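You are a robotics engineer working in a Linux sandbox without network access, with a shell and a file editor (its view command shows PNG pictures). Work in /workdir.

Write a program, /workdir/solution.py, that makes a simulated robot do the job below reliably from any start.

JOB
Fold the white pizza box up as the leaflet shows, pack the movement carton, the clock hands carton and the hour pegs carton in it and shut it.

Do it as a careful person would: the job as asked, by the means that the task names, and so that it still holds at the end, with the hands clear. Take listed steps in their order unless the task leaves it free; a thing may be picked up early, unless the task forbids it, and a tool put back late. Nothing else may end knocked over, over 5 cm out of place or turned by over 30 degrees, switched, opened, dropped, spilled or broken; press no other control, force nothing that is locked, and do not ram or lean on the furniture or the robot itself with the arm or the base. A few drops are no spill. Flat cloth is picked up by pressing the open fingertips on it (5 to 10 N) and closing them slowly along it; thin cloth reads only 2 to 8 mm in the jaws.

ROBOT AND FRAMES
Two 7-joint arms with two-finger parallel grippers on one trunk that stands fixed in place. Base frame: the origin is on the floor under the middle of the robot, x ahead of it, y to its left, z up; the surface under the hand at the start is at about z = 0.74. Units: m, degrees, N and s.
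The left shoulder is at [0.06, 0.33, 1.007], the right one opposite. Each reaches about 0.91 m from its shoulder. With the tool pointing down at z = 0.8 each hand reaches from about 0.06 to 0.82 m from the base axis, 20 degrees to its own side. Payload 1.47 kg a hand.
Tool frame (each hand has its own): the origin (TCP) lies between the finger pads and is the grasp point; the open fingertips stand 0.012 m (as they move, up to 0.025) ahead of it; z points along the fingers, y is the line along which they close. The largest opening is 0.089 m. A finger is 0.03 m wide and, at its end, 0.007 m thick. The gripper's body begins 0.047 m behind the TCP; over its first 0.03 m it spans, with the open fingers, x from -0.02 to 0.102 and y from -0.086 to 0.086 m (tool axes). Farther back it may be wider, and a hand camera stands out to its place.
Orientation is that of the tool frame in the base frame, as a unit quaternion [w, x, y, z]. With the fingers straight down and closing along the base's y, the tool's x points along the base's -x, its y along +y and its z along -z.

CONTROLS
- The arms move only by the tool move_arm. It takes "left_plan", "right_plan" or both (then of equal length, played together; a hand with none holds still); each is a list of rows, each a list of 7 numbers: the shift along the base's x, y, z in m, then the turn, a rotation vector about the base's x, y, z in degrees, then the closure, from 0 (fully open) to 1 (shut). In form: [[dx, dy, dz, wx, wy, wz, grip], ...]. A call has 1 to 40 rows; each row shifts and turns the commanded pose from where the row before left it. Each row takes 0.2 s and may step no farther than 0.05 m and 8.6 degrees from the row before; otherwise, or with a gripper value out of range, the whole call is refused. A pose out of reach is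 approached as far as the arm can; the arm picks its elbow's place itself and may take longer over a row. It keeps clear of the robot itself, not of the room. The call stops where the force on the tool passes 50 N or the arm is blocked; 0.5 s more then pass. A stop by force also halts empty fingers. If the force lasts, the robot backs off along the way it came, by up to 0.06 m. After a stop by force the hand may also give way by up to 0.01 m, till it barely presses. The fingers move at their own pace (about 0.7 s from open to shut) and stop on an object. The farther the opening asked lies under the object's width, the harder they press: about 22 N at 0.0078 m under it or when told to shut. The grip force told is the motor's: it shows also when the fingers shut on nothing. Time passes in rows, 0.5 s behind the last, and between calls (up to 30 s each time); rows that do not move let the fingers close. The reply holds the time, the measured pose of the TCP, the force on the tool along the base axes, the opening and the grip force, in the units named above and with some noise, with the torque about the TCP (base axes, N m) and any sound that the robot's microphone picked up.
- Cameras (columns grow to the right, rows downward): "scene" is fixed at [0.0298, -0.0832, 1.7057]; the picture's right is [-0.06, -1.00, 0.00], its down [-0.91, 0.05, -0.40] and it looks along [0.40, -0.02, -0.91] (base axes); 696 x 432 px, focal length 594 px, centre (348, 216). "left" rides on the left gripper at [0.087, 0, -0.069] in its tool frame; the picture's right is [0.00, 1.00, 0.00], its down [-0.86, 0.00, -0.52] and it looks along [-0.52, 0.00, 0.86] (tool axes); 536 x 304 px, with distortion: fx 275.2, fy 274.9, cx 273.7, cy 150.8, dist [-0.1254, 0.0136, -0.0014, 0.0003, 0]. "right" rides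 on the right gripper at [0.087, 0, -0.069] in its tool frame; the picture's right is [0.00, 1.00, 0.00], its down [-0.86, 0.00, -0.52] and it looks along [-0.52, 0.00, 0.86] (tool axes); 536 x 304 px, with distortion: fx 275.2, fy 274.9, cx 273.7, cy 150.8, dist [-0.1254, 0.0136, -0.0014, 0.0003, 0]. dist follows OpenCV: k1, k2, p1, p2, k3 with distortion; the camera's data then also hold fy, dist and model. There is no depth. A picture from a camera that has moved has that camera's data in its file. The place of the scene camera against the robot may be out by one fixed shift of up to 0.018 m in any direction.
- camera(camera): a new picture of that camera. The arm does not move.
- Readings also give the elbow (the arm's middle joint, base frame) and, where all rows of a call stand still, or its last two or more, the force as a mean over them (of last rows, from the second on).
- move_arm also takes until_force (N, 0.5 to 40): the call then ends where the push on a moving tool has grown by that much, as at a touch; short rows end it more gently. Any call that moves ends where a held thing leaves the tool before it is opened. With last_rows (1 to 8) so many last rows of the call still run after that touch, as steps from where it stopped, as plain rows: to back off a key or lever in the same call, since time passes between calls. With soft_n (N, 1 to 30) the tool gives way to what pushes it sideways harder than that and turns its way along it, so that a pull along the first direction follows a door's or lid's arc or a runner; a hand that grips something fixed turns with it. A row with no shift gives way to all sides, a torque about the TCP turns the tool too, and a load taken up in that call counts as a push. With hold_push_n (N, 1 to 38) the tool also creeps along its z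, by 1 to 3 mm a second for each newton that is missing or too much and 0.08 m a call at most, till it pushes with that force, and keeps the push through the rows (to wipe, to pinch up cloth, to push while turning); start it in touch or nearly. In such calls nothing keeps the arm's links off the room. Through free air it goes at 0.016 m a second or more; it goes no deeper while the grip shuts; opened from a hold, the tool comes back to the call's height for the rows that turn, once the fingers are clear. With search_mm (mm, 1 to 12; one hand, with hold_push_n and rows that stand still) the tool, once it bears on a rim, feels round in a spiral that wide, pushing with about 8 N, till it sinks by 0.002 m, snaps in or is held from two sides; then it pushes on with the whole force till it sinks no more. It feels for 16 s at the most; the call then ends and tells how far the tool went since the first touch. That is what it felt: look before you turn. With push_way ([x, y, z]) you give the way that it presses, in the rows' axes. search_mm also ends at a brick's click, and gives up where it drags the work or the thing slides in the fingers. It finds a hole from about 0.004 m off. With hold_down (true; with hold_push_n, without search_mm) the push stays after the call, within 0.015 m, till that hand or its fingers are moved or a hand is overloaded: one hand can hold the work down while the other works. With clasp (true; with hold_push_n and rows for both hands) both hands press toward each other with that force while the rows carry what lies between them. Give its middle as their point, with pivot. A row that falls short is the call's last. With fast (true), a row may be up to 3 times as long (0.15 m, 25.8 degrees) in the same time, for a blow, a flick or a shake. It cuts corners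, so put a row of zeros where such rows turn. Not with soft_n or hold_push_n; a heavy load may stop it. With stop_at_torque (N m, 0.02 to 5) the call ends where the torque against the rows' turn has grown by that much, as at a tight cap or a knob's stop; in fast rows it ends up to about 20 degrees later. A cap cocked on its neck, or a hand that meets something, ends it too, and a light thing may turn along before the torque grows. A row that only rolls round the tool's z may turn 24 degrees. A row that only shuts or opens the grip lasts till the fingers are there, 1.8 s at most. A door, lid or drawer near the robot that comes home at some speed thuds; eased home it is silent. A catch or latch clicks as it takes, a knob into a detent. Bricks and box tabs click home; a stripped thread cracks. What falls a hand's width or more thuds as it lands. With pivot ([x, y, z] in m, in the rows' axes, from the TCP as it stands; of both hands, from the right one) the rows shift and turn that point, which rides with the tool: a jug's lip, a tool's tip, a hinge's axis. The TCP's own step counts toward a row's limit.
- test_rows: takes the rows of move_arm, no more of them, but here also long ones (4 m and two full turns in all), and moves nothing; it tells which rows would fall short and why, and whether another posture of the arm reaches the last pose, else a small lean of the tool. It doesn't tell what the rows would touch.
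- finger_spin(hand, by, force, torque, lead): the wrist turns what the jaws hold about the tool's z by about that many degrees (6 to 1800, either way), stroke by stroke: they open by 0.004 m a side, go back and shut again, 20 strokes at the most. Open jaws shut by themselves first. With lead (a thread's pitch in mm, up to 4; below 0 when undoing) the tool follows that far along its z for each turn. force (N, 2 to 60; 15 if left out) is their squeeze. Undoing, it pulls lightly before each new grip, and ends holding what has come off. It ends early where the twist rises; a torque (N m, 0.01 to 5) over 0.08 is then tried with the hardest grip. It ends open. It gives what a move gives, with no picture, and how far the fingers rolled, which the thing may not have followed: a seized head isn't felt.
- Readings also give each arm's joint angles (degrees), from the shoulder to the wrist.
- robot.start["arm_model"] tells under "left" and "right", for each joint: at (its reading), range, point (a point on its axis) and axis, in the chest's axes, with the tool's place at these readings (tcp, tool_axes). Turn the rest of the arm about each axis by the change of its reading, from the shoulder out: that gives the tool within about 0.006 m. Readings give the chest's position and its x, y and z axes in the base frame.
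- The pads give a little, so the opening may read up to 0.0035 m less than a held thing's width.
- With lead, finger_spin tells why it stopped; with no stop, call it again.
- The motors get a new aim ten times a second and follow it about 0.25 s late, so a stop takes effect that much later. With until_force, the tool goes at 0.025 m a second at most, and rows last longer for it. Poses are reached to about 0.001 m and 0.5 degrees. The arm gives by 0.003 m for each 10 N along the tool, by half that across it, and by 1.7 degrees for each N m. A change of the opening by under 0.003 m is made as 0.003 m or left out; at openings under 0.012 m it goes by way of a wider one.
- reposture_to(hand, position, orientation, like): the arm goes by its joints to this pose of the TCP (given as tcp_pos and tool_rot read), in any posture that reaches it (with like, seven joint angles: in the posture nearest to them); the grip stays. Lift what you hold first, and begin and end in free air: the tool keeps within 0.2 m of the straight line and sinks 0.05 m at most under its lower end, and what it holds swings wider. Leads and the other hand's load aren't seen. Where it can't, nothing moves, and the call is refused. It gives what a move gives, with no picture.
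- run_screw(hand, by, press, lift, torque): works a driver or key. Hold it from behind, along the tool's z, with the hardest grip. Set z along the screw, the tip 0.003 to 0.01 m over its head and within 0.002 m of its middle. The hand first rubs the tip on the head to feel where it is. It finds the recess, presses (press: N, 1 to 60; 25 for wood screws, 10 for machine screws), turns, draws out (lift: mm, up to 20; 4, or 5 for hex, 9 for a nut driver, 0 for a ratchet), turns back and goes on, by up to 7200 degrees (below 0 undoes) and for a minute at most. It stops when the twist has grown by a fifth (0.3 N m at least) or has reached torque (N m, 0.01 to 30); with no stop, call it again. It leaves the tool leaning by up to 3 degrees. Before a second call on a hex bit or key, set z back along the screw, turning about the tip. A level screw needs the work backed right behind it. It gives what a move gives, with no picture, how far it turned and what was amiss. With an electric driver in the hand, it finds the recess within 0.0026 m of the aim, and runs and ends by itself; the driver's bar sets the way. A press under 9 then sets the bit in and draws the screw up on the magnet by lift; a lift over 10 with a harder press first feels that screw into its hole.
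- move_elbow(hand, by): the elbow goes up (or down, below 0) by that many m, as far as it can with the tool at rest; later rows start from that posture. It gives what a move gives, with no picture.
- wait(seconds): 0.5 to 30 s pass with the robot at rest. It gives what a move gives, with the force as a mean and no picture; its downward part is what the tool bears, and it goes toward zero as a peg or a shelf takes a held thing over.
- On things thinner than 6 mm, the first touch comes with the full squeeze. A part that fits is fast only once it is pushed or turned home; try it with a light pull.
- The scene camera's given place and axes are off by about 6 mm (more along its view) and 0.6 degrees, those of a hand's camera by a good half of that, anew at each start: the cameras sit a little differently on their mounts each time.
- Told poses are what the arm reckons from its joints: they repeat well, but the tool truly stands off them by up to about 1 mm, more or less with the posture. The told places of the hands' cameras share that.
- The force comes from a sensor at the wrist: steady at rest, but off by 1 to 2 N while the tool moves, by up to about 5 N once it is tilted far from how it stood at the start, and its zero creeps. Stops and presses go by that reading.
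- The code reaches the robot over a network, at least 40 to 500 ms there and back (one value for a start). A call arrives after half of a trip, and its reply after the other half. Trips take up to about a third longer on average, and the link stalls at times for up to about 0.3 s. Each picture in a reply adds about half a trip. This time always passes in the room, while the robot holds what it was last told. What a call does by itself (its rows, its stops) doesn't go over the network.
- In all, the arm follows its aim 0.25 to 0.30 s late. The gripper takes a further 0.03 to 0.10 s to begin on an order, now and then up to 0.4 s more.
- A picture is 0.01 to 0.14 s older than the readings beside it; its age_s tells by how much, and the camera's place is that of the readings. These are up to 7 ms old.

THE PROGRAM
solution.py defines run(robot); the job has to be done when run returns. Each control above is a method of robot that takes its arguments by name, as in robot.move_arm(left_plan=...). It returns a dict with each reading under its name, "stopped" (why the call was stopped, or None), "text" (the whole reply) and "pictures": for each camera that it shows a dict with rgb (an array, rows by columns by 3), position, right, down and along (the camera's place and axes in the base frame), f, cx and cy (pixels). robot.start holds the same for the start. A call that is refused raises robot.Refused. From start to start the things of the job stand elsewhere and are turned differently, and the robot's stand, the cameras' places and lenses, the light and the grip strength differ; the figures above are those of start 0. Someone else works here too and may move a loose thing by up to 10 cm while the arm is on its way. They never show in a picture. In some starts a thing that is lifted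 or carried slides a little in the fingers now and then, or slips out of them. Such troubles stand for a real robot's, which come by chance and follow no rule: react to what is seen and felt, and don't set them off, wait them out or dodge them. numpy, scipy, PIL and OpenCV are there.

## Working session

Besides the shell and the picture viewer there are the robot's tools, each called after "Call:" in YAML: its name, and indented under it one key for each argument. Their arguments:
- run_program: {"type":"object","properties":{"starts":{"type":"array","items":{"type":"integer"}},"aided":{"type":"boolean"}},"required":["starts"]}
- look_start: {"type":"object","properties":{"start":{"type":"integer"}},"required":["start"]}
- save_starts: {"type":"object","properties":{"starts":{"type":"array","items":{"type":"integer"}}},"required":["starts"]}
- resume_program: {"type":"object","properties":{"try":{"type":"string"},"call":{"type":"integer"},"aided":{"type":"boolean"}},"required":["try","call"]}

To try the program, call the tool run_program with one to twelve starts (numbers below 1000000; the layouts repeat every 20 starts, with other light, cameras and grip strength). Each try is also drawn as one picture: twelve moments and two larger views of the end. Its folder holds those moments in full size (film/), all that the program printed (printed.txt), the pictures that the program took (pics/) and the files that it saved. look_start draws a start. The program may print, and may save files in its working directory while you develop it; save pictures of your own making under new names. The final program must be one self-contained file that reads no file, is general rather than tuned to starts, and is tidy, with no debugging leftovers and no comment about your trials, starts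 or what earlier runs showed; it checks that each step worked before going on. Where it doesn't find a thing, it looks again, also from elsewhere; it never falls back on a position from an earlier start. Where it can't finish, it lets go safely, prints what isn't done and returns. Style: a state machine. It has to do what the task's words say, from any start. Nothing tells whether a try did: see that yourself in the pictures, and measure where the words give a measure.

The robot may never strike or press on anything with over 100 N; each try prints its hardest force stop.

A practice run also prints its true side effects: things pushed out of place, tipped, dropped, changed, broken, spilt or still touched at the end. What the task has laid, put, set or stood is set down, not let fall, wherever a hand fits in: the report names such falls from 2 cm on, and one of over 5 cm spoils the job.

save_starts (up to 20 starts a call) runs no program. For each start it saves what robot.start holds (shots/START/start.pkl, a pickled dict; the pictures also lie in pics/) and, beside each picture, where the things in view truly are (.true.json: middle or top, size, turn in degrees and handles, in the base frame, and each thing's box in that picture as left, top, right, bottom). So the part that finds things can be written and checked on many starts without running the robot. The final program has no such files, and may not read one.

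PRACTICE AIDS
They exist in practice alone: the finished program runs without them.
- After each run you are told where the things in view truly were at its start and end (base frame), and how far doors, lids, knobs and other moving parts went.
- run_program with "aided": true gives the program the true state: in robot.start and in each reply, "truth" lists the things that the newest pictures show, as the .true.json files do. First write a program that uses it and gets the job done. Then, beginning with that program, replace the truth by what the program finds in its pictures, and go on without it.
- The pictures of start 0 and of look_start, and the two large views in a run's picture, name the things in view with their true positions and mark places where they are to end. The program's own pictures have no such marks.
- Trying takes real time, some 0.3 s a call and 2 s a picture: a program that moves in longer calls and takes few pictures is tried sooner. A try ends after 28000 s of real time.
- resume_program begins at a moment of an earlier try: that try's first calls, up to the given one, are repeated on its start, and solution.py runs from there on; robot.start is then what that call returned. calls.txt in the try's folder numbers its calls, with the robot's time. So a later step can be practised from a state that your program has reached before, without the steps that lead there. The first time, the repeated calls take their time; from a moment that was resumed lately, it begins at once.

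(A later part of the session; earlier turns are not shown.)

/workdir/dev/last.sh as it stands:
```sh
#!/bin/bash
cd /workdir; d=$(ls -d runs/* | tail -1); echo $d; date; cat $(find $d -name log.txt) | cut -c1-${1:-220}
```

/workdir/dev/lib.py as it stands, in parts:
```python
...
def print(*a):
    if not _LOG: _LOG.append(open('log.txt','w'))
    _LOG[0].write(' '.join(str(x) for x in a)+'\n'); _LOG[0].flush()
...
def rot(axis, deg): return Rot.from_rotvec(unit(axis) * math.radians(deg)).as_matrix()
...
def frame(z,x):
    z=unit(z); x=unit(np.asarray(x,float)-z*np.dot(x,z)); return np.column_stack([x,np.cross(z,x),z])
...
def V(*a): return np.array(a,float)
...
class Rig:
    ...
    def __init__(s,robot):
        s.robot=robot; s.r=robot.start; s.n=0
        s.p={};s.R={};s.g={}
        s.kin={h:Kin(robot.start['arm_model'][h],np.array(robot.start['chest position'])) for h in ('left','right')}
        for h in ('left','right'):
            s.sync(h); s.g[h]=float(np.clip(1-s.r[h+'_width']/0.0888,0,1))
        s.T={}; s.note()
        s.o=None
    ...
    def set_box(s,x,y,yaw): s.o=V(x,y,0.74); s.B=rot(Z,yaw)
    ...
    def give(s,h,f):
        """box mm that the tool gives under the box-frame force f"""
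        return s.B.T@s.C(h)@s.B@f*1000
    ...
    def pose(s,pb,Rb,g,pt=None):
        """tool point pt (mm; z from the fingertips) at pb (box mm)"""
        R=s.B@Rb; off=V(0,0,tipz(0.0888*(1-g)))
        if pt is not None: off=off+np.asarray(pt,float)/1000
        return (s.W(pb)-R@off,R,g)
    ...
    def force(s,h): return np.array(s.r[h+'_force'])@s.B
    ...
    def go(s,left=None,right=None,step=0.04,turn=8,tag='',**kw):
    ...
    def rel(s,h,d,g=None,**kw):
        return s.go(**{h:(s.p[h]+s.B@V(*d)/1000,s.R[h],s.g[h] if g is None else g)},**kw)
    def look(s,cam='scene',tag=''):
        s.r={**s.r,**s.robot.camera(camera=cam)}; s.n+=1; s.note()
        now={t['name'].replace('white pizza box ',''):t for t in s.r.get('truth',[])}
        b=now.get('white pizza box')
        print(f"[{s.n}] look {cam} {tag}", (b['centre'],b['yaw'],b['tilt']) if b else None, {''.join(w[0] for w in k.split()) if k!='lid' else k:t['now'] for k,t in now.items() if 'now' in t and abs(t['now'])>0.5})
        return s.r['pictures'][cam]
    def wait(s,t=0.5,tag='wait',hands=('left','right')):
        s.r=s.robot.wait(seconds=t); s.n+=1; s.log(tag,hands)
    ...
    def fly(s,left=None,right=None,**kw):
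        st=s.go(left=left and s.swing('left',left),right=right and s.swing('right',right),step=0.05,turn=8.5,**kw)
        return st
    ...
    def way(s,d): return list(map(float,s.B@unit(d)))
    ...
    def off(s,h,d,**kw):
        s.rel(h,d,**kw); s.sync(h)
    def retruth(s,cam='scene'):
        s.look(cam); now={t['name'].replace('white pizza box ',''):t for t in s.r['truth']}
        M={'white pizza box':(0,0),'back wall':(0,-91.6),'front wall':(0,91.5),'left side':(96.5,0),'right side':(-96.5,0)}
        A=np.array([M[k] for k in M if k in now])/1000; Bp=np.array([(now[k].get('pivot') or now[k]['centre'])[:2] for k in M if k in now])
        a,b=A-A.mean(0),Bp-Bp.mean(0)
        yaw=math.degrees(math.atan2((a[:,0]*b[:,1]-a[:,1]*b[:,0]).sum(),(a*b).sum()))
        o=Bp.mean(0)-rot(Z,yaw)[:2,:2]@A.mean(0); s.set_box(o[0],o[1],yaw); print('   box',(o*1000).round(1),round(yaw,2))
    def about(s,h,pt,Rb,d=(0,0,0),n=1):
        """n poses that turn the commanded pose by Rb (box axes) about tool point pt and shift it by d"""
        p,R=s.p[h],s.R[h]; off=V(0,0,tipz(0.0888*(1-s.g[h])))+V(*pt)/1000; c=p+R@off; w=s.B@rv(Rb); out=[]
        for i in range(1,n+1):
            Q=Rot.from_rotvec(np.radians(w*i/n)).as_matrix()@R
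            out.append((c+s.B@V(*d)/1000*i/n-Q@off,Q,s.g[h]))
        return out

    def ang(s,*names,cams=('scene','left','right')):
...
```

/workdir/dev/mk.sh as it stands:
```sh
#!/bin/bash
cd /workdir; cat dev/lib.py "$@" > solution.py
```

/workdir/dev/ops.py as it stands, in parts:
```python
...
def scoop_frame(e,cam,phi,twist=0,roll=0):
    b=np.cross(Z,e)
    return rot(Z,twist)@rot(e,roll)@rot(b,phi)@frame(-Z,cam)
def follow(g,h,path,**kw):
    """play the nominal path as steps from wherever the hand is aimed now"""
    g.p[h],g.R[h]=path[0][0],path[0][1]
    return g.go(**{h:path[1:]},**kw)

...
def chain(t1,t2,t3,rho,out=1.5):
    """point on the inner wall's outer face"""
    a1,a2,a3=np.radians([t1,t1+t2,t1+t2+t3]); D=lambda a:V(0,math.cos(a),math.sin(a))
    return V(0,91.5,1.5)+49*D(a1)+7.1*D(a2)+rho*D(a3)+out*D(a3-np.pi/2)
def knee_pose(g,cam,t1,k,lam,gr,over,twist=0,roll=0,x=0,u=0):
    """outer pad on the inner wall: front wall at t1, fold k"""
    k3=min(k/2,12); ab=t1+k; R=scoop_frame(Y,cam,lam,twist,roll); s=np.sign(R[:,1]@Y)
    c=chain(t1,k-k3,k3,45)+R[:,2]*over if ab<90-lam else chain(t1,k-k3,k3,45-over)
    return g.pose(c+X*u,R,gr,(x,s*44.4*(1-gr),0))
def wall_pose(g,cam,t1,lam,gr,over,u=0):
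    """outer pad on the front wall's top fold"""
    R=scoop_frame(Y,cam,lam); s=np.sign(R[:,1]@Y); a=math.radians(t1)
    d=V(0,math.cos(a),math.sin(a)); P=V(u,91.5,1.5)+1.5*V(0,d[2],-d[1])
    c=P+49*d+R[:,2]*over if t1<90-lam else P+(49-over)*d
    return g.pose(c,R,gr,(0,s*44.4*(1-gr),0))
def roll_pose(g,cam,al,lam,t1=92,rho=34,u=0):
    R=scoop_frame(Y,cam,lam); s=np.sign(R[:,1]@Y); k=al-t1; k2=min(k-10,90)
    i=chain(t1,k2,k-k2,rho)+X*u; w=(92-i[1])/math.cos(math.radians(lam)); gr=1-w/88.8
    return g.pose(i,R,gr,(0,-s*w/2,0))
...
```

```bash
cd /workdir; cat >> dev/ops.py <<'EOF'
def precrease(g,h,cam):
    gr=0.3; e=Y; H=V(-15*np.sign(cam@X),91.5,0); L=101.1; F=7; l0=8
    w=88.8*(1-gr)/2; b=np.cross(Z,e)
    s=np.sign(frame(-Z,cam)[:,1]@e); k=np.sign(cam@b)
    A=(15*k,s*w,0); B=(-15*k,s*w,0)
    R=scoop_frame(e,cam,l0,8)
    g.fly(**{h:g.pose(H+e*(L+6)+Z*25,R,gr,A)})
    g.go(**{h:g.pose(H+e*(L+4)+Z*4,R,gr,A)})
    g.rel(h,(0,0,-15),until_force=2,step=0.002,tag='touch table')
    kw=dict(hold_push_n=F,push_way=g.way(-e))
    sink=max(0,g.give(h,e*F+Z*0.5)[2])
    g.go(**{h:g.about(h,A,np.eye(3),-Z*sink,2)+g.about(h,A,np.eye(3),-Z*sink,1)*2},tag='press',**kw)
    g.go(**{h:g.about(h,B,rot(e,11),(0,0,0.5),6)},tag='roll',**kw)
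    g.go(**{h:g.about(h,A,rot(Z,-12),(0,0,0),4)},tag='twist',**kw)
    def P(t1,kn,lam,over,f=0): return knee_pose(g,cam,t1,kn,lam,gr,over,-4*f,11*f,-15*k)
    path=[P(np.interp(f,(0,1),(11,1)),np.interp(f,(0,1),(14,6)),np.interp(f,(0,1),(5,8)),np.interp(f,(0,1),(6,4.5)),f) for f in np.linspace(1,0,7)]
    follow(g,h,path,tag='up',**kw)
    T=np.array([(11,14,5,6),(16,25,2,6),(20,37,0,6),(23,50,-3,7),(32,65,-3,10),(55,55,0,12),(88,48,0,12)],float)
    g.go(**{h:[knee_pose(g,cam,*(a+(b-a)*f)[:3],gr,(a+(b-a)*f)[3]) for a,b in zip(T,T[1:]) for f in (0.33,0.67,1)]},tag='crease')
    g.wait(1.5,hands=[h]); g.ang('front wall',cams=['scene'])
    g.go(**{h:[knee_pose(g,cam,t,k,0,gr,12) for t,k in ((75,40),(60,30),(45,22))]}); g.off(h,(0,20,40))
def push_pose(g,cam,t1,k,rho,lam=0):
    R=scoop_frame(Y,cam,lam); s=np.sign(R[:,1]@Y)
    ab=t1+k; k2=min(k-10,90); c=chain(t1,k2,k-k2,rho) if ab>90 else chain(t1,k2,k-k2,45)-Z*(45-rho)
    f=np.interp(ab+lam,(176,184),(7,-7))
    return g.pose(c,R,1,(0,-s*f,0))
EOF
cat > dev/e1.py <<'EOF'
def main(robot):
    g=Rig(robot); g.retruth(); h='left'; cam=X
    N=('front wall','wall top','inner wall')
    precrease(g,h,cam); g.ang(*N)
    R=frame(-Z,cam)
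    g.go(left=g.pose((0,170,130),R,1))
    g.go(left=g.pose((0,170,65),R,1))
    g.go(left=[push_pose(g,cam,t,np.interp(t,(40,80),(25,42)),36) for t in np.linspace(42,89,8)],tag='up'); g.ang(*N)
    for k0,k1 in ((42,65),(65,85),(85,105),(105,125)):
        g.go(left=[push_pose(g,cam,89,k,36,np.interp(k,(110,170),(0,-12))) for k in np.linspace(k0,k1,5)[1:]],tag=f'knee {k1}'); g.ang(*N)
        if g.force(h)[2]>15: break
    g.look('left')
EOF
dev/mk.sh dev/ops.py dev/e1.py; tail -3 runs/039_start0/calls.txt
```

```text
132 215.8 s wait
133 217.7 s move_arm
134 217.8 s camera
```

Call:
resume_program:
  try: "039_start0"
  call: 134
  aided: true

```text
start 0: the program ran to its end; ended at 250 s after 27 calls; force stops 0; side effects: set box is still touched; set box inner is still touched; picture: runs/041_start0/film.png
truly, at the start (base frame, m): white pizza box middle [0.423, -0.136, 0.741], turned -174.0 degrees; movement carton middle [0.559, 0.179, 0.763], turned 100.0 degrees; white pizza box inside top [0.423, -0.138, 0.743], turned -174.0 degrees; clock hands carton middle [0.475, 0.163, 0.76], turned 100.0 degrees; hour pegs carton middle [0.401, 0.15, 0.761], turned 100.0 degrees; box folding leaflet middle [0.672, -0.198, 0.873], turned -84.0 degrees; white pizza box left side middle [0.543, -0.123, 0.741], turned to 0.0 degrees (shut 90.0, open 0.0); white pizza box left back ear middle [0.556, -0.238, 0.741], turned to 0.0 degrees (shut 90.0, open 0.0); white pizza box back wall middle [0.436, -0.252, 0.741], turned to -0.0 degrees (shut 90.0, open 0.0); white pizza box left front ear middle [0.53, -0.006, 0.741], turned to -0.0 degrees (shut 90.0, open 0.0); order goods board middle [0.48, 0.164, 0.746], turned 100.0 degrees;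 white pizza box front wall middle [0.41, -0.021, 0.741], turned to -0.0 degrees (shut 90.0, open 0.0); white pizza box left lid wing middle [0.559, -0.353, 0.741], turned to 0.0 degrees (shut 90.0, open 0.0); white pizza box wall top middle [0.407, 0.007, 0.741], turned to -0.0 degrees (shut 90.0, open 0.0); white pizza box lid middle [0.449, -0.362, 0.741], turned to 0.0 degrees (shut 90.0, open 0.0); white pizza box right side middle [0.303, -0.15, 0.741], turned to 0.0 degrees (shut 90.0, open 0.0)
truly, at the end (base frame, m): white pizza box middle [0.418, -0.155, 0.741], turned -175.0 degrees; white pizza box inside top [0.418, -0.156, 0.743], turned -175.0 degrees; clock hands carton middle [0.475, 0.163, 0.76], turned 100.0 degrees; hour pegs carton middle [0.401, 0.15, 0.761], turned 100.0 degrees; white pizza box inner wall middle [0.412, -0.092, 0.779], turned to 16.3 degrees (shut 90.0, open 0.0); white pizza box wall top middle [0.41, -0.067, 0.79], turned to 98.2 degrees (shut 90.0, open 0.0); white pizza box front wall middle [0.41, -0.064, 0.766], turned to 90.4 degrees (shut 90.0, open 0.0); white pizza box back wall middle [0.429, -0.27, 0.741], turned to 0.0 degrees (shut 90.0, open 0.0); white pizza box right back ear middle [0.358, -0.249, 0.765], turned to 89.4 degrees (shut 90.0, open 0.0); white pizza box left back ear middle [0.495, -0.237, 0.766], turned to 88.6 degrees (shut 90.0, open 0.0); white pizza box left front ear middle [0.477, -0.062, 0.766], turned to 91.9 degrees (shut 90.0, open 0.0); white pizza box right front ear middle [0.344, -0.075, 0.765], turned to 93.7 degrees (shut 90.0, open 0.0); white pizza box left side middle [0.514, -0.146, 0.766], turned to 90.3 degrees (shut 90.0, open 0.0); white pizza box right side middle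 [0.323, -0.163, 0.766], turned to 91.1 degrees (shut 90.0, open 0.0); white pizza box lid middle [0.439, -0.381, 0.741], turned to -0.0 degrees (shut 90.0, open 0.0); white pizza box right lid wing middle [0.328, -0.394, 0.742], turned to 0.2 degrees (shut 90.0, open 0.0)
truly, parts that move: white pizza box left side turns from 90 (shut) to 0 (open) degrees: 0 at the start, 0 to 90.3 on the way, 90.3 at the end; white pizza box left back ear turns from 90 (shut) to 0 (open) degrees: 0 at the start, 0 to 88.7 on the way, 88.6 at the end; white pizza box back wall turns from 90 (shut) to 0 (open) degrees: -0 at the start, -0 to -0 on the way, 0 at the end; white pizza box left front ear turns from 90 (shut) to 0 (open) degrees: -0 at the start, -15.9 to 160.1 on the way, 91.9 at the end; white pizza box front wall turns from 90 (shut) to 0 (open) degrees: -0 at the start, -0 to 90.6 on the way, 90.4 at the end; white pizza box left lid wing turns from 90 (shut) to 0 (open) degrees: 0 at the start, 0 to 0 on the way, 0 at the end; white pizza box wall top turns from 90 (shut) to 0 (open) degrees: -0 at the start, -0 to 98.2 on the way, 98.2 at the end; white pizza box lid turns from 90 (shut) to 0 (open) degrees: 0 at the start, 0 to 0 on the way, -0 at the end
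```

```bash
cd /workdir; dev/last.sh 170
```

```text
runs/041_start0
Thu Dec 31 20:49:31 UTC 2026
[1] look scene  ([0.418, -0.155, 0.741], -175.0, 0) {'lbe': 88.6, 'rbe': 89.4, 'lfe': 91.2, 'ls': 87.8, 'rs': 81.5, 'rfe': 90.5}
   box [ 418. -155.] 5.2
[2] 220.8  | l tip[  3.  170.2  29.1] err[-1.1  0.1 -0.2] rot0.5 F[-0.1 -0.1 -0.2] w61.9
[3] 221.8  | l tip[  4.2 167.9   8.5] err[ 0.  -0.4  0.2] rot0.4 F[-0.1 -0.5 -0.1] w61.9
[4] 223.2 touch table | l tip[  4.  168.1   5.2] err[-0.2  0.2 11.7] rot0.1 F[-0.1 -0.2  0.1] w61.9 STOP touch
[5] 224.6 press | l tip[  4.7 164.5   5. ] err[ 0.8 -3.9 -0.6] rot0.6 F[-0.4  6.9  1.9] w64.1
[6] 226.5 roll | l tip[  5.1 164.3   6.3] err[-0.1  3.1 -1.3] rot0.5 F[-1.6  7.1  1.1] w64.1
[7] 227.9 twist | l tip[ -1.2 162.7   6.2] err[-0.5  5.4 -0.9] rot0.8 F[-1.5  6.8  1. ] w64.1
[8] 229.7 up | l tip[  1.  158.7  24.6] err[16.1  1.6 -3.1] rot2.4 F[-0.   6.4  0.7] w63.6
[9] 234.0 crease | l tip[ 0.2 35.1 81.5] err[ 0.1 -0.1  1.1] rot0.6 F[0.7 0.7 1.8] w62.4
[10] 236.0 wait | l tip[ 0.3 35.5 81.6] err[0.8 0.5 1.1] rot0.0 F[1.1 0.5 2.3] w62.4
   angles {'iw': 9.3, 'lbe': 88.6, 'rbe': 89.4, 'wt': 59.7, 'fw': 72.9, 'rfe': 90.5, 'ls': 87.8, 'rs': 81.5}
[12] 237.6  | l tip[  0.8 118.2  71.4] err[0.8 0.2 0.6] rot0.2 F[0.  0.  0.2] w61.9
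[13] 238.6  | l tip[  1.1 138.  111.9] err[ 0.2 -0.1  0.5] rot0.2 F[ 0.3 -0.3  0. ] w61.9
   angles {'iw': 1.5, 'lbe': 88.6, 'rbe': 89.4, 'wt': 31.3, 'ls': 87.8, 'rs': 81.5, 'fw': 37.2, 'rfe': 90.5}
[15] 239.6  | l tip[  0.8 170.5 129.7] err[ 0.9  0.6 -0.3] rot0.3 F[-0.  -0.2  0.3] w0.0
[16] 240.7  | l tip[ -1.2 169.2  64.8] err[-1.2 -1.  -0.2] rot0.6 F[ 0.1 -0.3  0. ] w0.0
[17] 243.0 up | l tip[ 0.3 74.  84.5] err[ 0.3  0.7 -0.2] rot0.1 F[-0.5  1.1  0.9] w0.0
   angles {'iw': 4.8, 'wt': 47.1, 'lbe': 88.6, 'rbe': 89.4, 'fw': 81.7, 'rfe': 90.5, 'ls': 87.8, 'rs': 81.5}
[19] 244.5 knee 65 | l tip[ 0.1 61.2 73.7] err[-0.  -0.6  1.9] rot0.5 F[0.3 0.3 3.4] w0.0
   angles {'iw': 9.9, 'wt': 56.4, 'lbe': 88.6, 'rbe': 89.4, 'fw': 85.8, 'rfe': 91.0, 'ls': 87.8, 'rs': 81.6}
[21] 246.2 knee 85 | l tip[ 0.2 55.  60.4] err[ 0.3 -1.9  2.7] rot0.2 F[ 0.5 -1.1  3.7] w0.0
   angles {'iw': 12.7, 'wt': 70.8, 'fw': 87.0, 'lbe': 88.6, 'rbe': 89.4, 'rfe': 93.6, 'ls': 87.8, 'rs': 85.0}
[23] 247.8 knee 105 | l tip[ 1.2 42.8 45.5] err[ 1.2 -0.1  2.2] rot0.0 F[0.1 1.  3.8] w0.0
   angles {'iw': 12.4, 'wt': 86.8, 'fw': 90.6, 'rbe': 89.4, 'lbe': 88.6, 'rfe': 96.9, 'ls': 88.9, 'rs': 89.4}
[25] 249.3 knee 125 | l tip[ 1.3 45.4 34.6] err[ 1.2 -2.2  3.2] rot0.2 F[ 1.  -1.9  4.3] w0.0
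   angles {'iw': 16.2, 'wt': 98.2, 'fw': 90.4, 'rbe': 89.4, 'lbe': 88.6, 'rfe': 93.8, 'ls': 90.3, 'rs': 91.1}
[27] look left  ([0.418, -0.155, 0.741], -175.0, 0) {'iw': 16.3, 'wt': 98.2, 'fw': 90.4, 'rbe': 89.4, 'lbe': 88.6, 'lfe': 92.0, 'rfe': 93.7, 'ls': 90.3, 'rs': 91.1}
```

```bash
cd /workdir; cat > dev/e1.py <<'EOF'
def main(robot):
    g=Rig(robot); g.set_box(0.418,-0.155,5.2); h='left'; cam=X
    N=('front wall','wall top','inner wall')
    for k0,k1 in ((125,145),(145,160),(160,172),(172,180),(180,186)):
        g.go(left=[push_pose(g,cam,89,k,36,np.interp(k,(110,170),(0,-12))) for k in np.linspace(k0,k1,5)[1:]],tag=f'knee {k1}'); g.ang(*N)
        if np.linalg.norm(g.force(h))>25: break
    g.look('left')
    g.off(h,(0,-20,0)); g.off(h,(0,0,90)); g.ang(*N); g.look('left')
EOF
sed -i 's/s.robot=robot; s.r=robot.start; s.n=0/s.robot=robot; s.r=robot.start; s.n=0\n        if "left_tcp_pos" not in s.r: s.r={**s.r,**robot.wait(seconds=0.5)}; s.n=1/' dev/lib.py
dev/mk.sh dev/ops.py dev/e1.py; tail -1 runs/041_start0/calls.txt
```

```text
161 249.5 s camera
```

Call:
resume_program:
  try: "041_start0"
  call: 161
  aided: true

```text
start 0: the program ran to its end; ended at 261 s after 15 calls; force stops 0; side effects: set box is still touched; picture: runs/042_start0/film.png
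truly, at the start (base frame, m): white pizza box middle [0.423, -0.136, 0.741], turned -174.0 degrees; movement carton middle [0.559, 0.179, 0.763], turned 100.0 degrees; white pizza box inside top [0.423, -0.138, 0.743], turned -174.0 degrees; clock hands carton middle [0.475, 0.163, 0.76], turned 100.0 degrees; hour pegs carton middle [0.401, 0.15, 0.761], turned 100.0 degrees; box folding leaflet middle [0.672, -0.198, 0.873], turned -84.0 degrees; white pizza box left side middle [0.543, -0.123, 0.741], turned to 0.0 degrees (shut 90.0, open 0.0); white pizza box left back ear middle [0.556, -0.238, 0.741], turned to 0.0 degrees (shut 90.0, open 0.0); white pizza box back wall middle [0.436, -0.252, 0.741], turned to -0.0 degrees (shut 90.0, open 0.0); white pizza box left front ear middle [0.53, -0.006, 0.741], turned to -0.0 degrees (shut 90.0, open 0.0); order goods board middle [0.48, 0.164, 0.746], turned 100.0 degrees; white pizza box front wall middle [0.41, -0.021, 0.741], turned to -0.0 degrees (shut 90.0, open 0.0); white pizza box left lid wing middle [0.559, -0.353, 0.741], turned to 0.0 degrees (shut 90.0, open 0.0); white pizza box wall top middle [0.407, 0.007, 0.741], turned to -0.0 degrees (shut 90.0, open 0.0); white pizza box lid middle [0.449, -0.362, 0.741], turned to 0.0 degrees (shut 90.0, open 0.0); white pizza box right side middle [0.303, -0.15, 0.741], turned to 0.0 degrees (shut 90.0, open 0.0)
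truly, at the end (base frame, m): white pizza box middle [0.417, -0.151, 0.741], turned -174.0 degrees; movement carton middle [0.559, 0.179, 0.763], turned 100.0 degrees; white pizza box inside top [0.417, -0.153, 0.743], turned -174.0 degrees; clock hands carton middle [0.475, 0.163, 0.76], turned 100.0 degrees; hour pegs carton middle [0.401, 0.15, 0.761], turned 100.0 degrees; white pizza box back wall middle [0.429, -0.267, 0.742], turned to 0.4 degrees (shut 90.0, open 0.0); white pizza box left back ear middle [0.495, -0.233, 0.767], turned to 88.6 degrees (shut 90.0, open 0.0); white pizza box right back ear middle [0.356, -0.246, 0.767], turned to 89.3 degrees (shut 90.0, open 0.0); white pizza box inner wall middle [0.407, -0.05, 0.801], turned to 33.1 degrees (shut 90.0, open 0.0); white pizza box wall top middle [0.405, -0.03, 0.783], turned to 56.6 degrees (shut 90.0, open 0.0); white pizza box left side middle [0.514, -0.142, 0.766], turned to 87.8 degrees (shut 90.0, open 0.0); white pizza box right side middle [0.32, -0.161, 0.766], turned to 87.2 degrees (shut 90.0, open 0.0); white pizza box front wall middle [0.407, -0.045, 0.761], turned to 51.2 degrees (shut 90.0, open 0.0); white pizza box left front ear middle [0.476, -0.056, 0.767], turned to 88.8 degrees (shut 90.0, open 0.0); white pizza box right front ear middle [0.34, -0.069, 0.767], turned to 88.7 degrees (shut 90.0, open 0.0); white pizza box lid middle [0.439, -0.377, 0.742], turned to -0.4 degrees (shut 90.0, open 0.0)
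truly, parts that move: white pizza box left side turns from 90 (shut) to 0 (open) degrees: 0 at the start, 0 to 90.3 on the way, 87.8 at the end; white pizza box left back ear turns from 90 (shut) to 0 (open) degrees: 0 at the start, 0 to 88.6 on the way, 88.6 at the end; white pizza box back wall turns from 90 (shut) to 0 (open) degrees: -0 at the start, -0 to 0.4 on the way, 0.4 at the end; white pizza box left front ear turns from 90 (shut) to 0 (open) degrees: -0 at the start, -0 to 93 on the way, 88.8 at the end; white pizza box front wall turns from 90 (shut) to 0 (open) degrees: -0 at the start, -0 to 90.6 on the way, 51.2 at the end; white pizza box left lid wing turns from 90 (shut) to 0 (open) degrees: 0 at the start, 0 to 0 on the way, 0 at the end; white pizza box wall top turns from 90 (shut) to 0 (open) degrees: -0 at the start, -0 to 98.2 on the way, 56.6 at the end; white pizza box lid turns from 90 (shut) to 0 (open) degrees: 0 at the start, -0.4 to 0 on the way, -0.4 at the end
```

```bash
cd /workdir; dev/last.sh 170
```

```text
runs/042_start0
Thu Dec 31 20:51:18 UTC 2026
[1] 251.0 knee 145 | l tip[ 0.5 52.9 24.6] err[ 0.4 -2.9  3.1] rot0.4 F[ 0.9 -4.6  2.6] w0.0
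   angles {'iw': 35.0, 'wt': 98.0, 'fw': 90.2, 'rbe': 89.4, 'lbe': 88.6, 'rfe': 92.6, 'lfe': 90.7, 'rs': 91.1, 'ls': 90.3}
[3] 252.5 knee 160 | l tip[ 0.1 60.3 19.1] err[ 0.1 -3.8  2.8] rot0.2 F[ 2.1 -7.3  2. ] w0.0
   angles {'iw': 52.3, 'wt': 97.9, 'fw': 89.7, 'rbe': 89.4, 'lbe': 88.6, 'rfe': 91.2, 'lfe': 89.6, 'rs': 91.1, 'ls': 90.3}
[5] 254.1 knee 172 | l tip[-0.  64.8 17. ] err[-0.1 -6.4  3.1] rot0.3 F[ 2.2 -8.9  1.1] w0.0
   angles {'iw': 61.4, 'wt': 97.4, 'fw': 88.7, 'rbe': 89.4, 'lbe': 88.6, 'rfe': 89.6, 'lfe': 89.5, 'rs': 91.1, 'ls': 90.3}
[7] 255.6 knee 180 | l tip[-0.8 67.5 18.6] err[-0.7 -8.6  5.5] rot0.5 F[  1.6 -15.3   1.6] w0.0
   angles {'iw': 61.7, 'wt': 97.2, 'fw': 88.7, 'rbe': 89.4, 'lbe': 88.6, 'rfe': 89.6, 'lfe': 89.5, 'rs': 91.1, 'ls': 90.3}
[9] 257.2 knee 186 | l tip[-1.3 68.7 19.1] err[ -1.3 -11.2   5.9] rot0.5 F[  1.5 -17.8   3.6] w0.0
   angles {'iw': 61.9, 'wt': 97.1, 'fw': 88.7, 'rbe': 89.3, 'lbe': 88.6, 'rfe': 89.6, 'lfe': 89.5, 'rs': 91.1, 'ls': 90.3}
[11] look left  ([0.417, -0.151, 0.741], -174.0, 0) {'iw': 62.0, 'wt': 97.1, 'fw': 88.7, 'rbe': 89.3, 'lbe': 88.6, 'rfe': 89.6, 'lfe': 89.5, 'rs': 91.1, 'ls': 90.3}
[12] 258.2  | l tip[ 0.5 60.6 13.7] err[0.9 0.7 0.9] rot1.4 F[-0.3 -1.7  2.8] w0.0
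[13] 260.3  | l tip[  1.2  61.6 102.4] err[ 0.7 -0.6  0.7] rot0.1 F[-0.1 -0.4  0.2] w0.0
   angles {'lbe': 88.6, 'rbe': 89.3, 'iw': 33.1, 'wt': 56.6, 'ls': 87.8, 'rs': 87.2, 'fw': 51.2, 'lfe': 88.8, 'rfe': 88.7}
[15] look left  ([0.417, -0.151, 0.741], -174.0, 0) {'lbe': 88.6, 'rbe': 89.3, 'iw': 33.1, 'wt': 56.6, 'ls': 87.8, 'rs': 87.2, 'fw': 51.2, 'lfe': 88.8, 'rfe': 88.7}
```

```bash
cd /workdir; ls runs/042_start0/pics runs/042_start0/film; python3 -c "
from PIL import Image
import glob
f=sorted(glob.glob('runs/042_start0/pics/*left.png'))
ims=[Image.open(x) for x in f]
W=Image.new('RGB',(1072,608*len(ims)))
for i,im in enumerate(ims): W.paste(im.resize((1072,608),Image.LANCZOS),(0,608*i))
W.save('v/a.png')"
```

```text
runs/042_start0/film:
00_218s.png
01_230s.png
02_243s.png
03_243s.png
04_251s.png
05_253s.png
06_254s.png
07_256s.png
08_257s.png
09_257s.png
10_260s.png
11_261s.png

runs/042_start0/pics:
200_left.json
200_left.png
202_scene.json
202_scene.png
204_scene.json
204_scene.png
206_scene.json
206_scene.png
208_scene.json
208_scene.png
210_scene.json
210_scene.png
211_left.json
211_left.png
214_scene.json
214_scene.png
215_left.json
215_left.png
```

View /workdir/v/a.png

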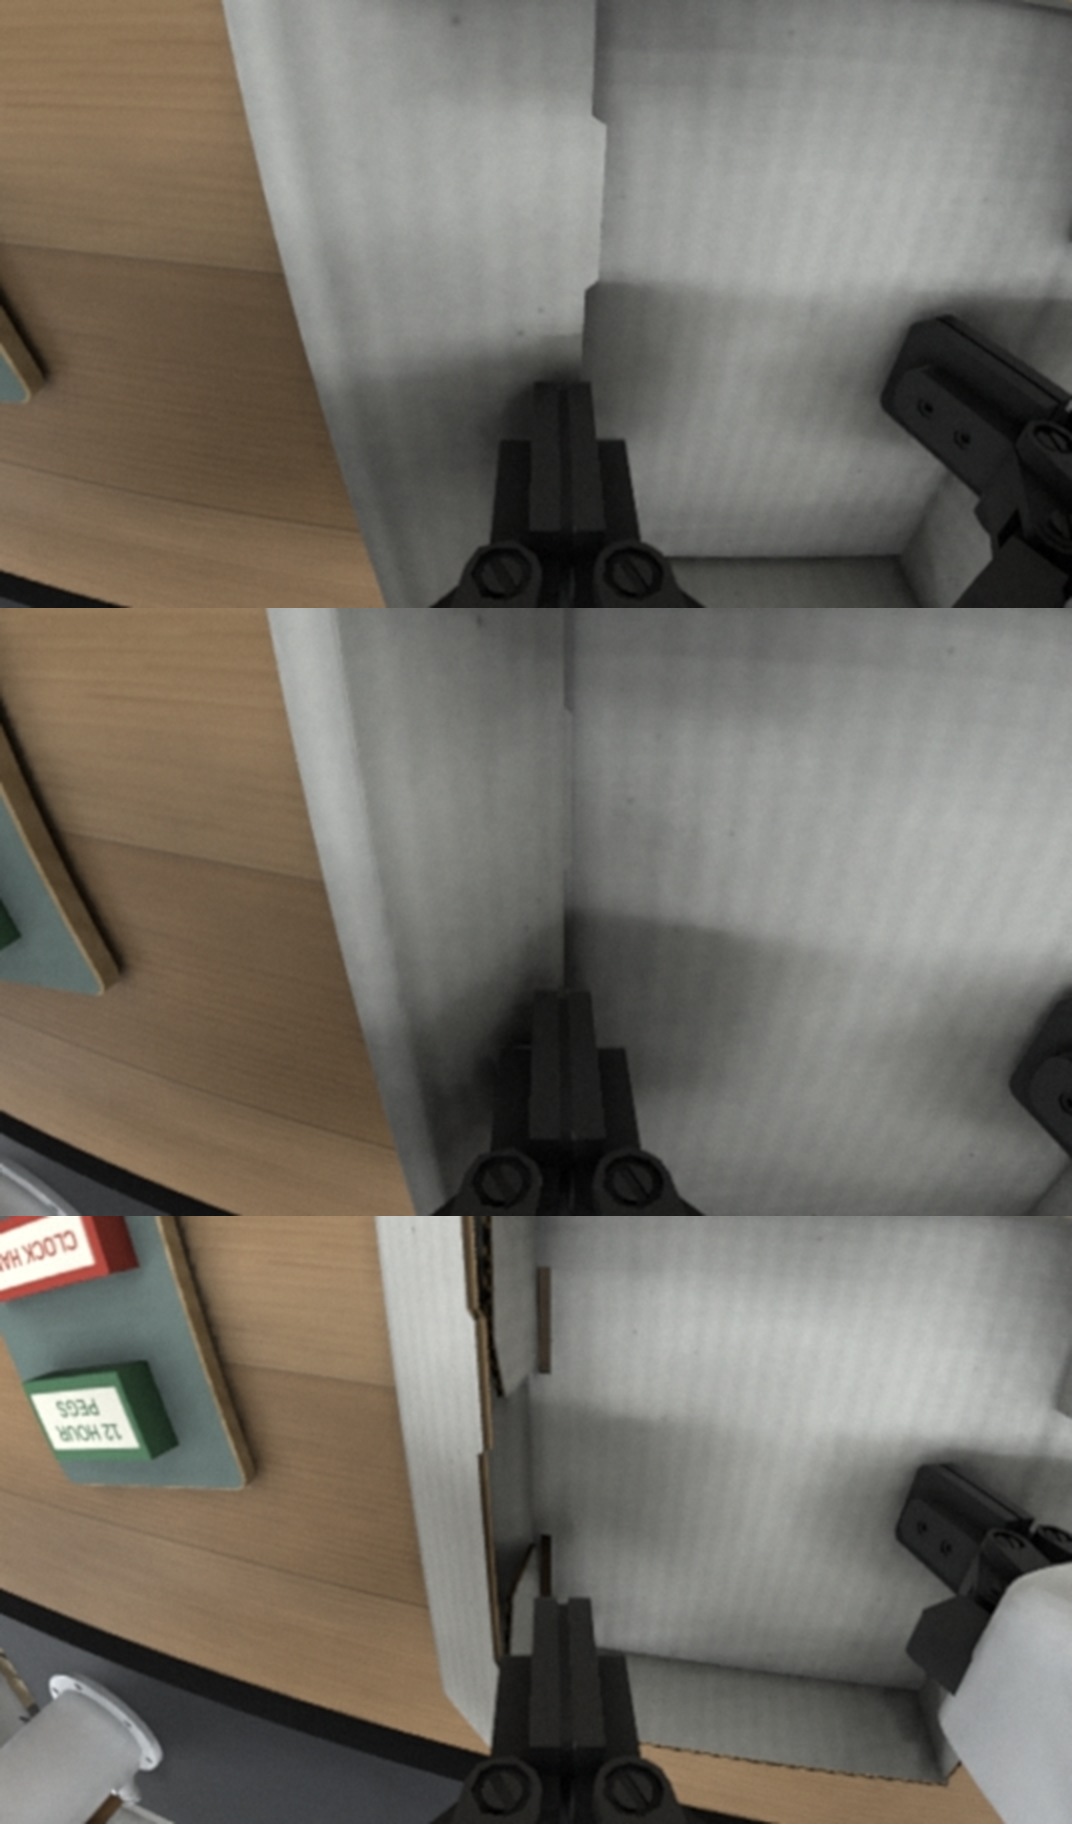

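```bash
cd /workdir; python3 - <<'EOF'
import json,glob,numpy as np
fs=sorted(glob.glob('runs/042_start0/pics/*.json'))
print([f for f in fs][:3]); print(open(fs[0]).read()[:600])
t=json.load(open('shots/0/pics/000_scene.true.json'))
t=t if isinstance(t,list) else t.get('things',t)
for x in t:
    if any(k in x['name'] for k in('inner wall','wall top','front wall','right front ear')) or x['name']=='white pizza box': print(x)
EOF
cat runs/042_start0/printed.txt | head -20
```

```text
['runs/042_start0/pics/200_left.json', 'runs/042_start0/pics/202_scene.json', 'runs/042_start0/pics/204_scene.json']
{"position": [0.501, -0.1057, 0.8687], "right": [0.0932, -0.9944, -0.0508], "down": [-0.8508, -0.106, 0.5146], "along": [-0.5171, -0.0047, -0.8559], "f": 275.2, "cx": 273.7, "cy": 150.8, "fy": 274.9, "dist": [-0.1254, 0.0136, -0.0014, 0.0003, 0], "model": "radial", "age_s": 0.045}
{'name': 'white pizza box', 'centre': [0.423, -0.136, 0.741], 'size': [0.193, 0.183, 0.003], 'yaw': -174.0, 'tilt': 0, 'foot_top_z': [0.74, 0.743], 'box': [317, 176, 440, 293]}
{'name': 'white pizza box front wall', 'centre': [0.41, -0.021, 0.741], 'moves': 'turns', 'axis': [0.99, 0.11, 0.0], 'pivot': [0.413, -0.045, 0.741], 'now': -0.0, 'shut_open': [90.0, 0.0], 'box': [289, 190, 332, 298]}
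{'name': 'white pizza box wall top', 'centre': [0.407, 0.007, 0.741], 'moves': 'turns', 'axis': [0.99, 0.11, 0.0], 'pivot': [0.407, 0.003, 0.741], 'now': -0.0, 'shut_open': [90.0, 0.0], 'box': [286, 196, 303, 297]}
```

View /workdir/runs/042_start0/film/08_257s.png

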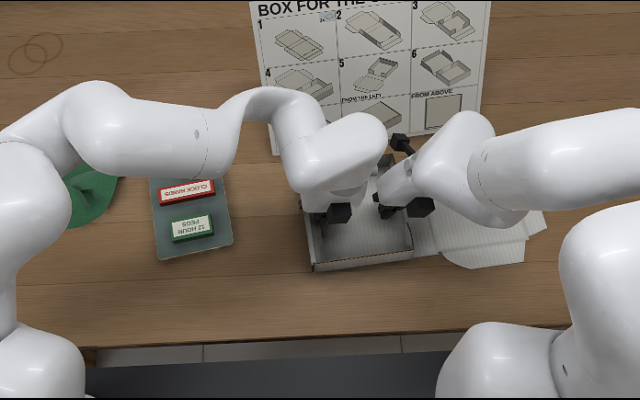

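```bash
cd /workdir; cat > dev/e1.py <<'EOF'
def main(robot):
    g=Rig(robot); g.retruth(); h='left'; cam=X
    N=('front wall','wall top','inner wall')
    p=wall_pose(g,cam,40,15,0.25,8)
    g.go(left=(p[0]+Z*0.07,p[1],p[2])); g.go(left=p)
    g.go(left=[wall_pose(g,cam,t,15,0.25,np.interp(t,(50,89),(8,5))) for t in np.linspace(46,89,8)],tag='wall'); g.ang(*N)
    g.go(left=[wall_pose(g,cam,89,15,gr,5) for gr in (0.33,0.41,0.49,0.49)],tag='narrow'); g.ang(*N)
    for a0,a1 in ((180,200),(200,220),(220,235),(235,247)):
        g.go(left=[roll_pose(g,cam,a,np.interp(a,(180,235),(15,0)),90,35) for a in np.linspace(a0,a1,5)[1:]],tag=f'roll {a1}'); g.ang(*N)
    p=g.pose((0,88,13),frame(-Z,cam),1)
    g.go(left=[p,p],tag='pinch'); g.ang(*N); print(g.r['left_grasp_force']); g.look('left')
    g.wait(2); g.ang(*N)
EOF
dev/mk.sh dev/ops.py dev/e1.py; tail -1 runs/042_start0/calls.txt
```

```text
176 260.4 s camera
```

Call:
resume_program:
  try: "042_start0"
  call: 176
  aided: true

```text
start 0: the program ran to its end; ended at 278 s after 20 calls; force stops 0; side effects: set box is still touched; set box front is still touched; set box inner is still touched; picture: runs/043_start0/film.png
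truly, at the start (base frame, m): white pizza box middle [0.423, -0.136, 0.741], turned -174.0 degrees; movement carton middle [0.559, 0.179, 0.763], turned 100.0 degrees; white pizza box inside top [0.423, -0.138, 0.743], turned -174.0 degrees; clock hands carton middle [0.475, 0.163, 0.76], turned 100.0 degrees; hour pegs carton middle [0.401, 0.15, 0.761], turned 100.0 degrees; box folding leaflet middle [0.672, -0.198, 0.873], turned -84.0 degrees; white pizza box left side middle [0.543, -0.123, 0.741], turned to 0.0 degrees (shut 90.0, open 0.0); white pizza box left back ear middle [0.556, -0.238, 0.741], turned to 0.0 degrees (shut 90.0, open 0.0); white pizza box back wall middle [0.436, -0.252, 0.741], turned to -0.0 degrees (shut 90.0, open 0.0); white pizza box left front ear middle [0.53, -0.006, 0.741], turned to -0.0 degrees (shut 90.0, open 0.0); order goods board middle [0.48, 0.164, 0.746], turned 100.0 degrees; white pizza box front wall middle [0.41, -0.021, 0.741], turned to -0.0 degrees (shut 90.0, open 0.0); white pizza box left lid wing middle [0.559, -0.353, 0.741], turned to 0.0 degrees (shut 90.0, open 0.0); white pizza box wall top middle [0.407, 0.007, 0.741], turned to -0.0 degrees (shut 90.0, open 0.0); white pizza box lid middle [0.449, -0.362, 0.741], turned to 0.0 degrees (shut 90.0, open 0.0); white pizza box right side middle [0.303, -0.15, 0.741], turned to 0.0 degrees (shut 90.0, open 0.0)
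truly, at the end (base frame, m): white pizza box middle [0.417, -0.151, 0.741], turned -174.0 degrees; movement carton middle [0.559, 0.179, 0.763], turned 100.0 degrees; white pizza box inside top [0.417, -0.153, 0.743], turned -174.0 degrees; clock hands carton middle [0.475, 0.163, 0.76], turned 100.0 degrees; hour pegs carton middle [0.401, 0.15, 0.761], turned 100.0 degrees; white pizza box wall top middle [0.408, -0.063, 0.79], turned to 94.9 degrees (shut 90.0, open 0.0); white pizza box inner wall middle [0.41, -0.074, 0.768], turned to 65.0 degrees (shut 90.0, open 0.0); white pizza box front wall middle [0.408, -0.059, 0.766], turned to 88.7 degrees (shut 90.0, open 0.0); white pizza box back wall middle [0.429, -0.267, 0.742], turned to 0.3 degrees (shut 90.0, open 0.0); white pizza box left front ear middle [0.475, -0.057, 0.766], turned to 89.5 degrees (shut 90.0, open 0.0); white pizza box right back ear middle [0.357, -0.246, 0.766], turned to 89.3 degrees (shut 90.0, open 0.0); white pizza box left back ear middle [0.495, -0.233, 0.766], turned to 88.6 degrees (shut 90.0, open 0.0); white pizza box right side middle [0.321, -0.161, 0.766], turned to 90.1 degrees (shut 90.0, open 0.0); white pizza box left side middle [0.513, -0.142, 0.766], turned to 90.1 degrees (shut 90.0, open 0.0); white pizza box lid middle [0.439, -0.377, 0.742], turned to -0.4 degrees (shut 90.0, open 0.0); white pizza box right lid wing middle [0.329, -0.391, 0.742], turned to 0.1 degrees (shut 90.0, open 0.0)
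truly, parts that move: white pizza box left side turns from 90 (shut) to 0 (open) degrees: 0 at the start, 0 to 90.3 on the way, 90.1 at the end; white pizza box left back ear turns from 90 (shut) to 0 (open) degrees: 0 at the start, 0 to 88.6 on the way, 88.6 at the end; white pizza box back wall turns from 90 (shut) to 0 (open) degrees: -0 at the start, -0 to 0.4 on the way, 0.3 at the end; white pizza box left front ear turns from 90 (shut) to 0 (open) degrees: -0 at the start, -0 to 92 on the way, 89.5 at the end; white pizza box front wall turns from 90 (shut) to 0 (open) degrees: -0 at the start, -0 to 90.5 on the way, 88.7 at the end; white pizza box left lid wing turns from 90 (shut) to 0 (open) degrees: 0 at the start, 0 to 0 on the way, 0 at the end; white pizza box wall top turns from 90 (shut) to 0 (open) degrees: -0 at the start, -0 to 98.2 on the way, 94.9 at the end; white pizza box lid turns from 90 (shut) to 0 (open) degrees: 0 at the start, -0.4 to 0 on the way, -0.4 at the end
```

```bash
cd /workdir; dev/last.sh 170
```

```text
runs/043_start0
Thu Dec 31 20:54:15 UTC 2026
[1] look scene  ([0.417, -0.151, 0.741], -174.0, 0) {'lbe': 88.6, 'rbe': 89.3, 'iw': 33.1, 'wt': 56.6, 'ls': 87.8, 'rs': 87.2, 'fw': 51.2, 'lfe': 88.8, 'rfe': 88.7}
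   box [ 417.  -151.2] 5.65
[2] 262.0  | l tip[ -0.2  95.3 103.4] err[-0.3 -0.6  0.5] rot0.4 F[-0.1 -0.2 -0.3] w67.2
[3] 263.9  | l tip[ 0.5 95.8 33.4] err[0.6 0.  0.5] rot0.4 F[ 0.2  0.1 -0.5] w67.2
[4] 266.2 wall | l tip[-0.1 62.6 54. ] err[-0.2  0.9 -0.3] rot0.3 F[-0.   1.6 -1.5] w67.5
   angles {'iw': 33.1, 'wt': 56.5, 'fw': 86.7, 'lbe': 88.6, 'rbe': 89.3, 'rfe': 89.3, 'lfe': 89.3, 'ls': 87.8, 'rs': 87.2}
[6] 267.7 narrow | l tip[-0.1 72.9 51. ] err[-0.1  1.1 -0.4] rot0.4 F[0.  1.1 0.8] w45.9
   angles {'iw': 33.1, 'wt': 58.1, 'fw': 86.9, 'lbe': 88.6, 'rbe': 89.3, 'rfe': 90.5, 'lfe': 90.2, 'ls': 87.8, 'rs': 87.2}
[8] 269.3 roll 200 | l tip[ 0.7 72.  36.5] err[0.6 0.3 0. ] rot0.5 F[0.4 2.3 2.7] w41.7
   angles {'wt': 71.9, 'iw': 39.9, 'fw': 90.5, 'rbe': 89.3, 'lbe': 88.6, 'rfe': 92.9, 'lfe': 91.6, 'ls': 88.1, 'rs': 87.7}
[10] 270.8 roll 220 | l tip[ 0.5 74.9 29.9] err[0.6 0.6 2. ] rot0.3 F[-0.1  3.8  4.6] w35.6
   angles {'wt': 81.0, 'iw': 46.0, 'fw': 90.5, 'rfe': 93.1, 'rbe': 89.3, 'lfe': 91.7, 'lbe': 88.6, 'rs': 88.4, 'ls': 88.6}
[12] 272.4 roll 235 | l tip[ 0.6 77.8 25.4] err[0.7 0.2 2.7] rot0.2 F[-1.1  2.   4.4] w29.7
   angles {'wt': 89.6, 'iw': 51.0, 'fw': 90.5, 'lfe': 91.4, 'rfe': 92.8, 'rbe': 89.3, 'lbe': 88.6, 'rs': 89.2, 'ls': 89.2}
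[14] 273.9 roll 247 | l tip[ 0.6 80.8 20.7] err[0.5 0.3 1.8] rot0.4 F[-0.3  2.5  5.3] w24.1
   angles {'wt': 95.8, 'iw': 57.0, 'fw': 90.4, 'rfe': 92.1, 'lfe': 91.0, 'rbe': 89.3, 'lbe': 88.6, 'rs': 90.2, 'ls': 90.0}
[16] 275.1 pinch | l tip[ 0.6 83.3 19.8] err[ 0.6 -4.4  7.5] rot0.8 F[-0.  -3.4  9.8] w20.4
   angles {'wt': 95.8, 'iw': 63.7, 'fw': 88.7, 'lfe': 89.5, 'rfe': 89.5, 'rbe': 89.3, 'lbe': 88.6, 'rs': 90.1, 'ls': 90.1}
20.7
[18] look left  ([0.417, -0.151, 0.741], -174.0, 0) {'wt': 95.7, 'iw': 63.8, 'fw': 88.7, 'lfe': 89.5, 'rfe': 89.5, 'rbe': 89.3, 'lbe': 88.6, 'rs': 90.1, 'ls': 90.1}
[19] 277.9 wait | l tip[ 0.6 83.4 19.8] err[ 0.9 -3.8  6.5] rot0.1 F[-0.  -3.4  9.7] w20.4 | r tip[  0.5 -54.9   3. ] err[ 6.7 -0.5 14.4] rot0.1 F[-0.4  2.2 31.6] w0.0
   angles {'wt': 94.9, 'iw': 65.0, 'fw': 88.7, 'lfe': 89.5, 'rfe': 89.5, 'rbe': 89.3, 'lbe': 88.6, 'rs': 90.1, 'ls': 90.1}
```

```bash
cd /workdir; cat > dev/e1.py <<'EOF'
def main(robot):
    g=Rig(robot); g.set_box(0.417,-0.1512,5.65); h='left'; cam=X; g.g[h]=1
    N=('front wall','wall top','inner wall')
    def P(lam,v,z): return g.pose((0,v,z),scoop_frame(Y,cam,lam),1)
    for lam,v,z in ((0,85,19),(5,86,20),(10,87,20.5),(15,88,20.5),(8,88,19.5),(0,88,18),(-5,88,17)):
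        g.go(left=[P(lam,v,z)]*2,tag=f'lean {lam}',turn=3); g.ang(*N)
    g.go(left=g.pose((0,88,19),frame(-Z,cam),0.6),tag='open'); g.ang(*N); g.off(h,(0,0,80)); g.ang(*N); g.look('left')
EOF
dev/mk.sh dev/ops.py dev/e1.py; tail -1 runs/043_start0/calls.txt
```

```text
196 278.0 s camera
```

Call:
resume_program:
  try: "043_start0"
  call: 196
  aided: true

```text
start 0: the program ran to its end; ended at 291 s after 19 calls; force stops 0; side effects: set box is still touched; picture: runs/044_start0/film.png
truly, at the start (base frame, m): white pizza box middle [0.423, -0.136, 0.741], turned -174.0 degrees; movement carton middle [0.559, 0.179, 0.763], turned 100.0 degrees; white pizza box inside top [0.423, -0.138, 0.743], turned -174.0 degrees; clock hands carton middle [0.475, 0.163, 0.76], turned 100.0 degrees; hour pegs carton middle [0.401, 0.15, 0.761], turned 100.0 degrees; box folding leaflet middle [0.672, -0.198, 0.873], turned -84.0 degrees; white pizza box left side middle [0.543, -0.123, 0.741], turned to 0.0 degrees (shut 90.0, open 0.0); white pizza box left back ear middle [0.556, -0.238, 0.741], turned to 0.0 degrees (shut 90.0, open 0.0); white pizza box back wall middle [0.436, -0.252, 0.741], turned to -0.0 degrees (shut 90.0, open 0.0); white pizza box left front ear middle [0.53, -0.006, 0.741], turned to -0.0 degrees (shut 90.0, open 0.0); order goods board middle [0.48, 0.164, 0.746], turned 100.0 degrees; white pizza box front wall middle [0.41, -0.021, 0.741], turned to -0.0 degrees (shut 90.0, open 0.0); white pizza box left lid wing middle [0.559, -0.353, 0.741], turned to 0.0 degrees (shut 90.0, open 0.0); white pizza box wall top middle [0.407, 0.007, 0.741], turned to -0.0 degrees (shut 90.0, open 0.0); white pizza box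 lid middle [0.449, -0.362, 0.741], turned to 0.0 degrees (shut 90.0, open 0.0); white pizza box right side middle [0.303, -0.15, 0.741], turned to 0.0 degrees (shut 90.0, open 0.0)
truly, at the end (base frame, m): white pizza box middle [0.417, -0.151, 0.741], turned -174.0 degrees; movement carton middle [0.559, 0.179, 0.763], turned 100.0 degrees; white pizza box inside top [0.417, -0.153, 0.743], turned -174.0 degrees; clock hands carton middle [0.475, 0.163, 0.76], turned 100.0 degrees; hour pegs carton middle [0.401, 0.15, 0.761], turned 100.0 degrees; white pizza box back wall middle [0.429, -0.267, 0.742], turned to 0.3 degrees (shut 90.0, open 0.0); white pizza box inner wall middle [0.408, -0.054, 0.796], turned to 47.8 degrees (shut 90.0, open 0.0); white pizza box left back ear middle [0.496, -0.233, 0.767], turned to 88.6 degrees (shut 90.0, open 0.0); white pizza box right back ear middle [0.356, -0.246, 0.767], turned to 89.3 degrees (shut 90.0, open 0.0); white pizza box wall top middle [0.405, -0.031, 0.784], turned to 56.6 degrees (shut 90.0, open 0.0); white pizza box front wall middle [0.407, -0.045, 0.761], turned to 52.2 degrees (shut 90.0, open 0.0); white pizza box left side middle [0.514, -0.142, 0.766], turned to 87.8 degrees (shut 90.0, open 0.0); white pizza box right side middle [0.32, -0.161, 0.766], turned to 87.2 degrees (shut 90.0, open 0.0); white pizza box right front ear middle [0.34, -0.07, 0.767], turned to 88.8 degrees (shut 90.0, open 0.0); white pizza box left front ear middle [0.476, -0.056, 0.767], turned to 88.9 degrees (shut 90.0, open 0.0); white pizza box lid middle [0.439, -0.377, 0.742], turned to -0.4 degrees (shut 90.0, open 0.0)
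truly, parts that move: white pizza box left side turns from 90 (shut) to 0 (open) degrees: 0 at the start, 0 to 90.1 on the way, 87.8 at the end; white pizza box left back ear turns from 90 (shut) to 0 (open) degrees: 0 at the start, 0 to 88.6 on the way, 88.6 at the end; white pizza box back wall turns from 90 (shut) to 0 (open) degrees: -0 at the start, -0 to 0.4 on the way, 0.3 at the end; white pizza box left front ear turns from 90 (shut) to 0 (open) degrees: -0 at the start, -0 to 91.7 on the way, 88.9 at the end; white pizza box front wall turns from 90 (shut) to 0 (open) degrees: -0 at the start, -0 to 90.6 on the way, 52.2 at the end; white pizza box left lid wing turns from 90 (shut) to 0 (open) degrees: 0 at the start, 0 to 0 on the way, 0 at the end; white pizza box wall top turns from 90 (shut) to 0 (open) degrees: -0 at the start, -0 to 95.8 on the way, 56.6 at the end; white pizza box lid turns from 90 (shut) to 0 (open) degrees: 0 at the start, -0.4 to 0 on the way, -0.4 at the end
```

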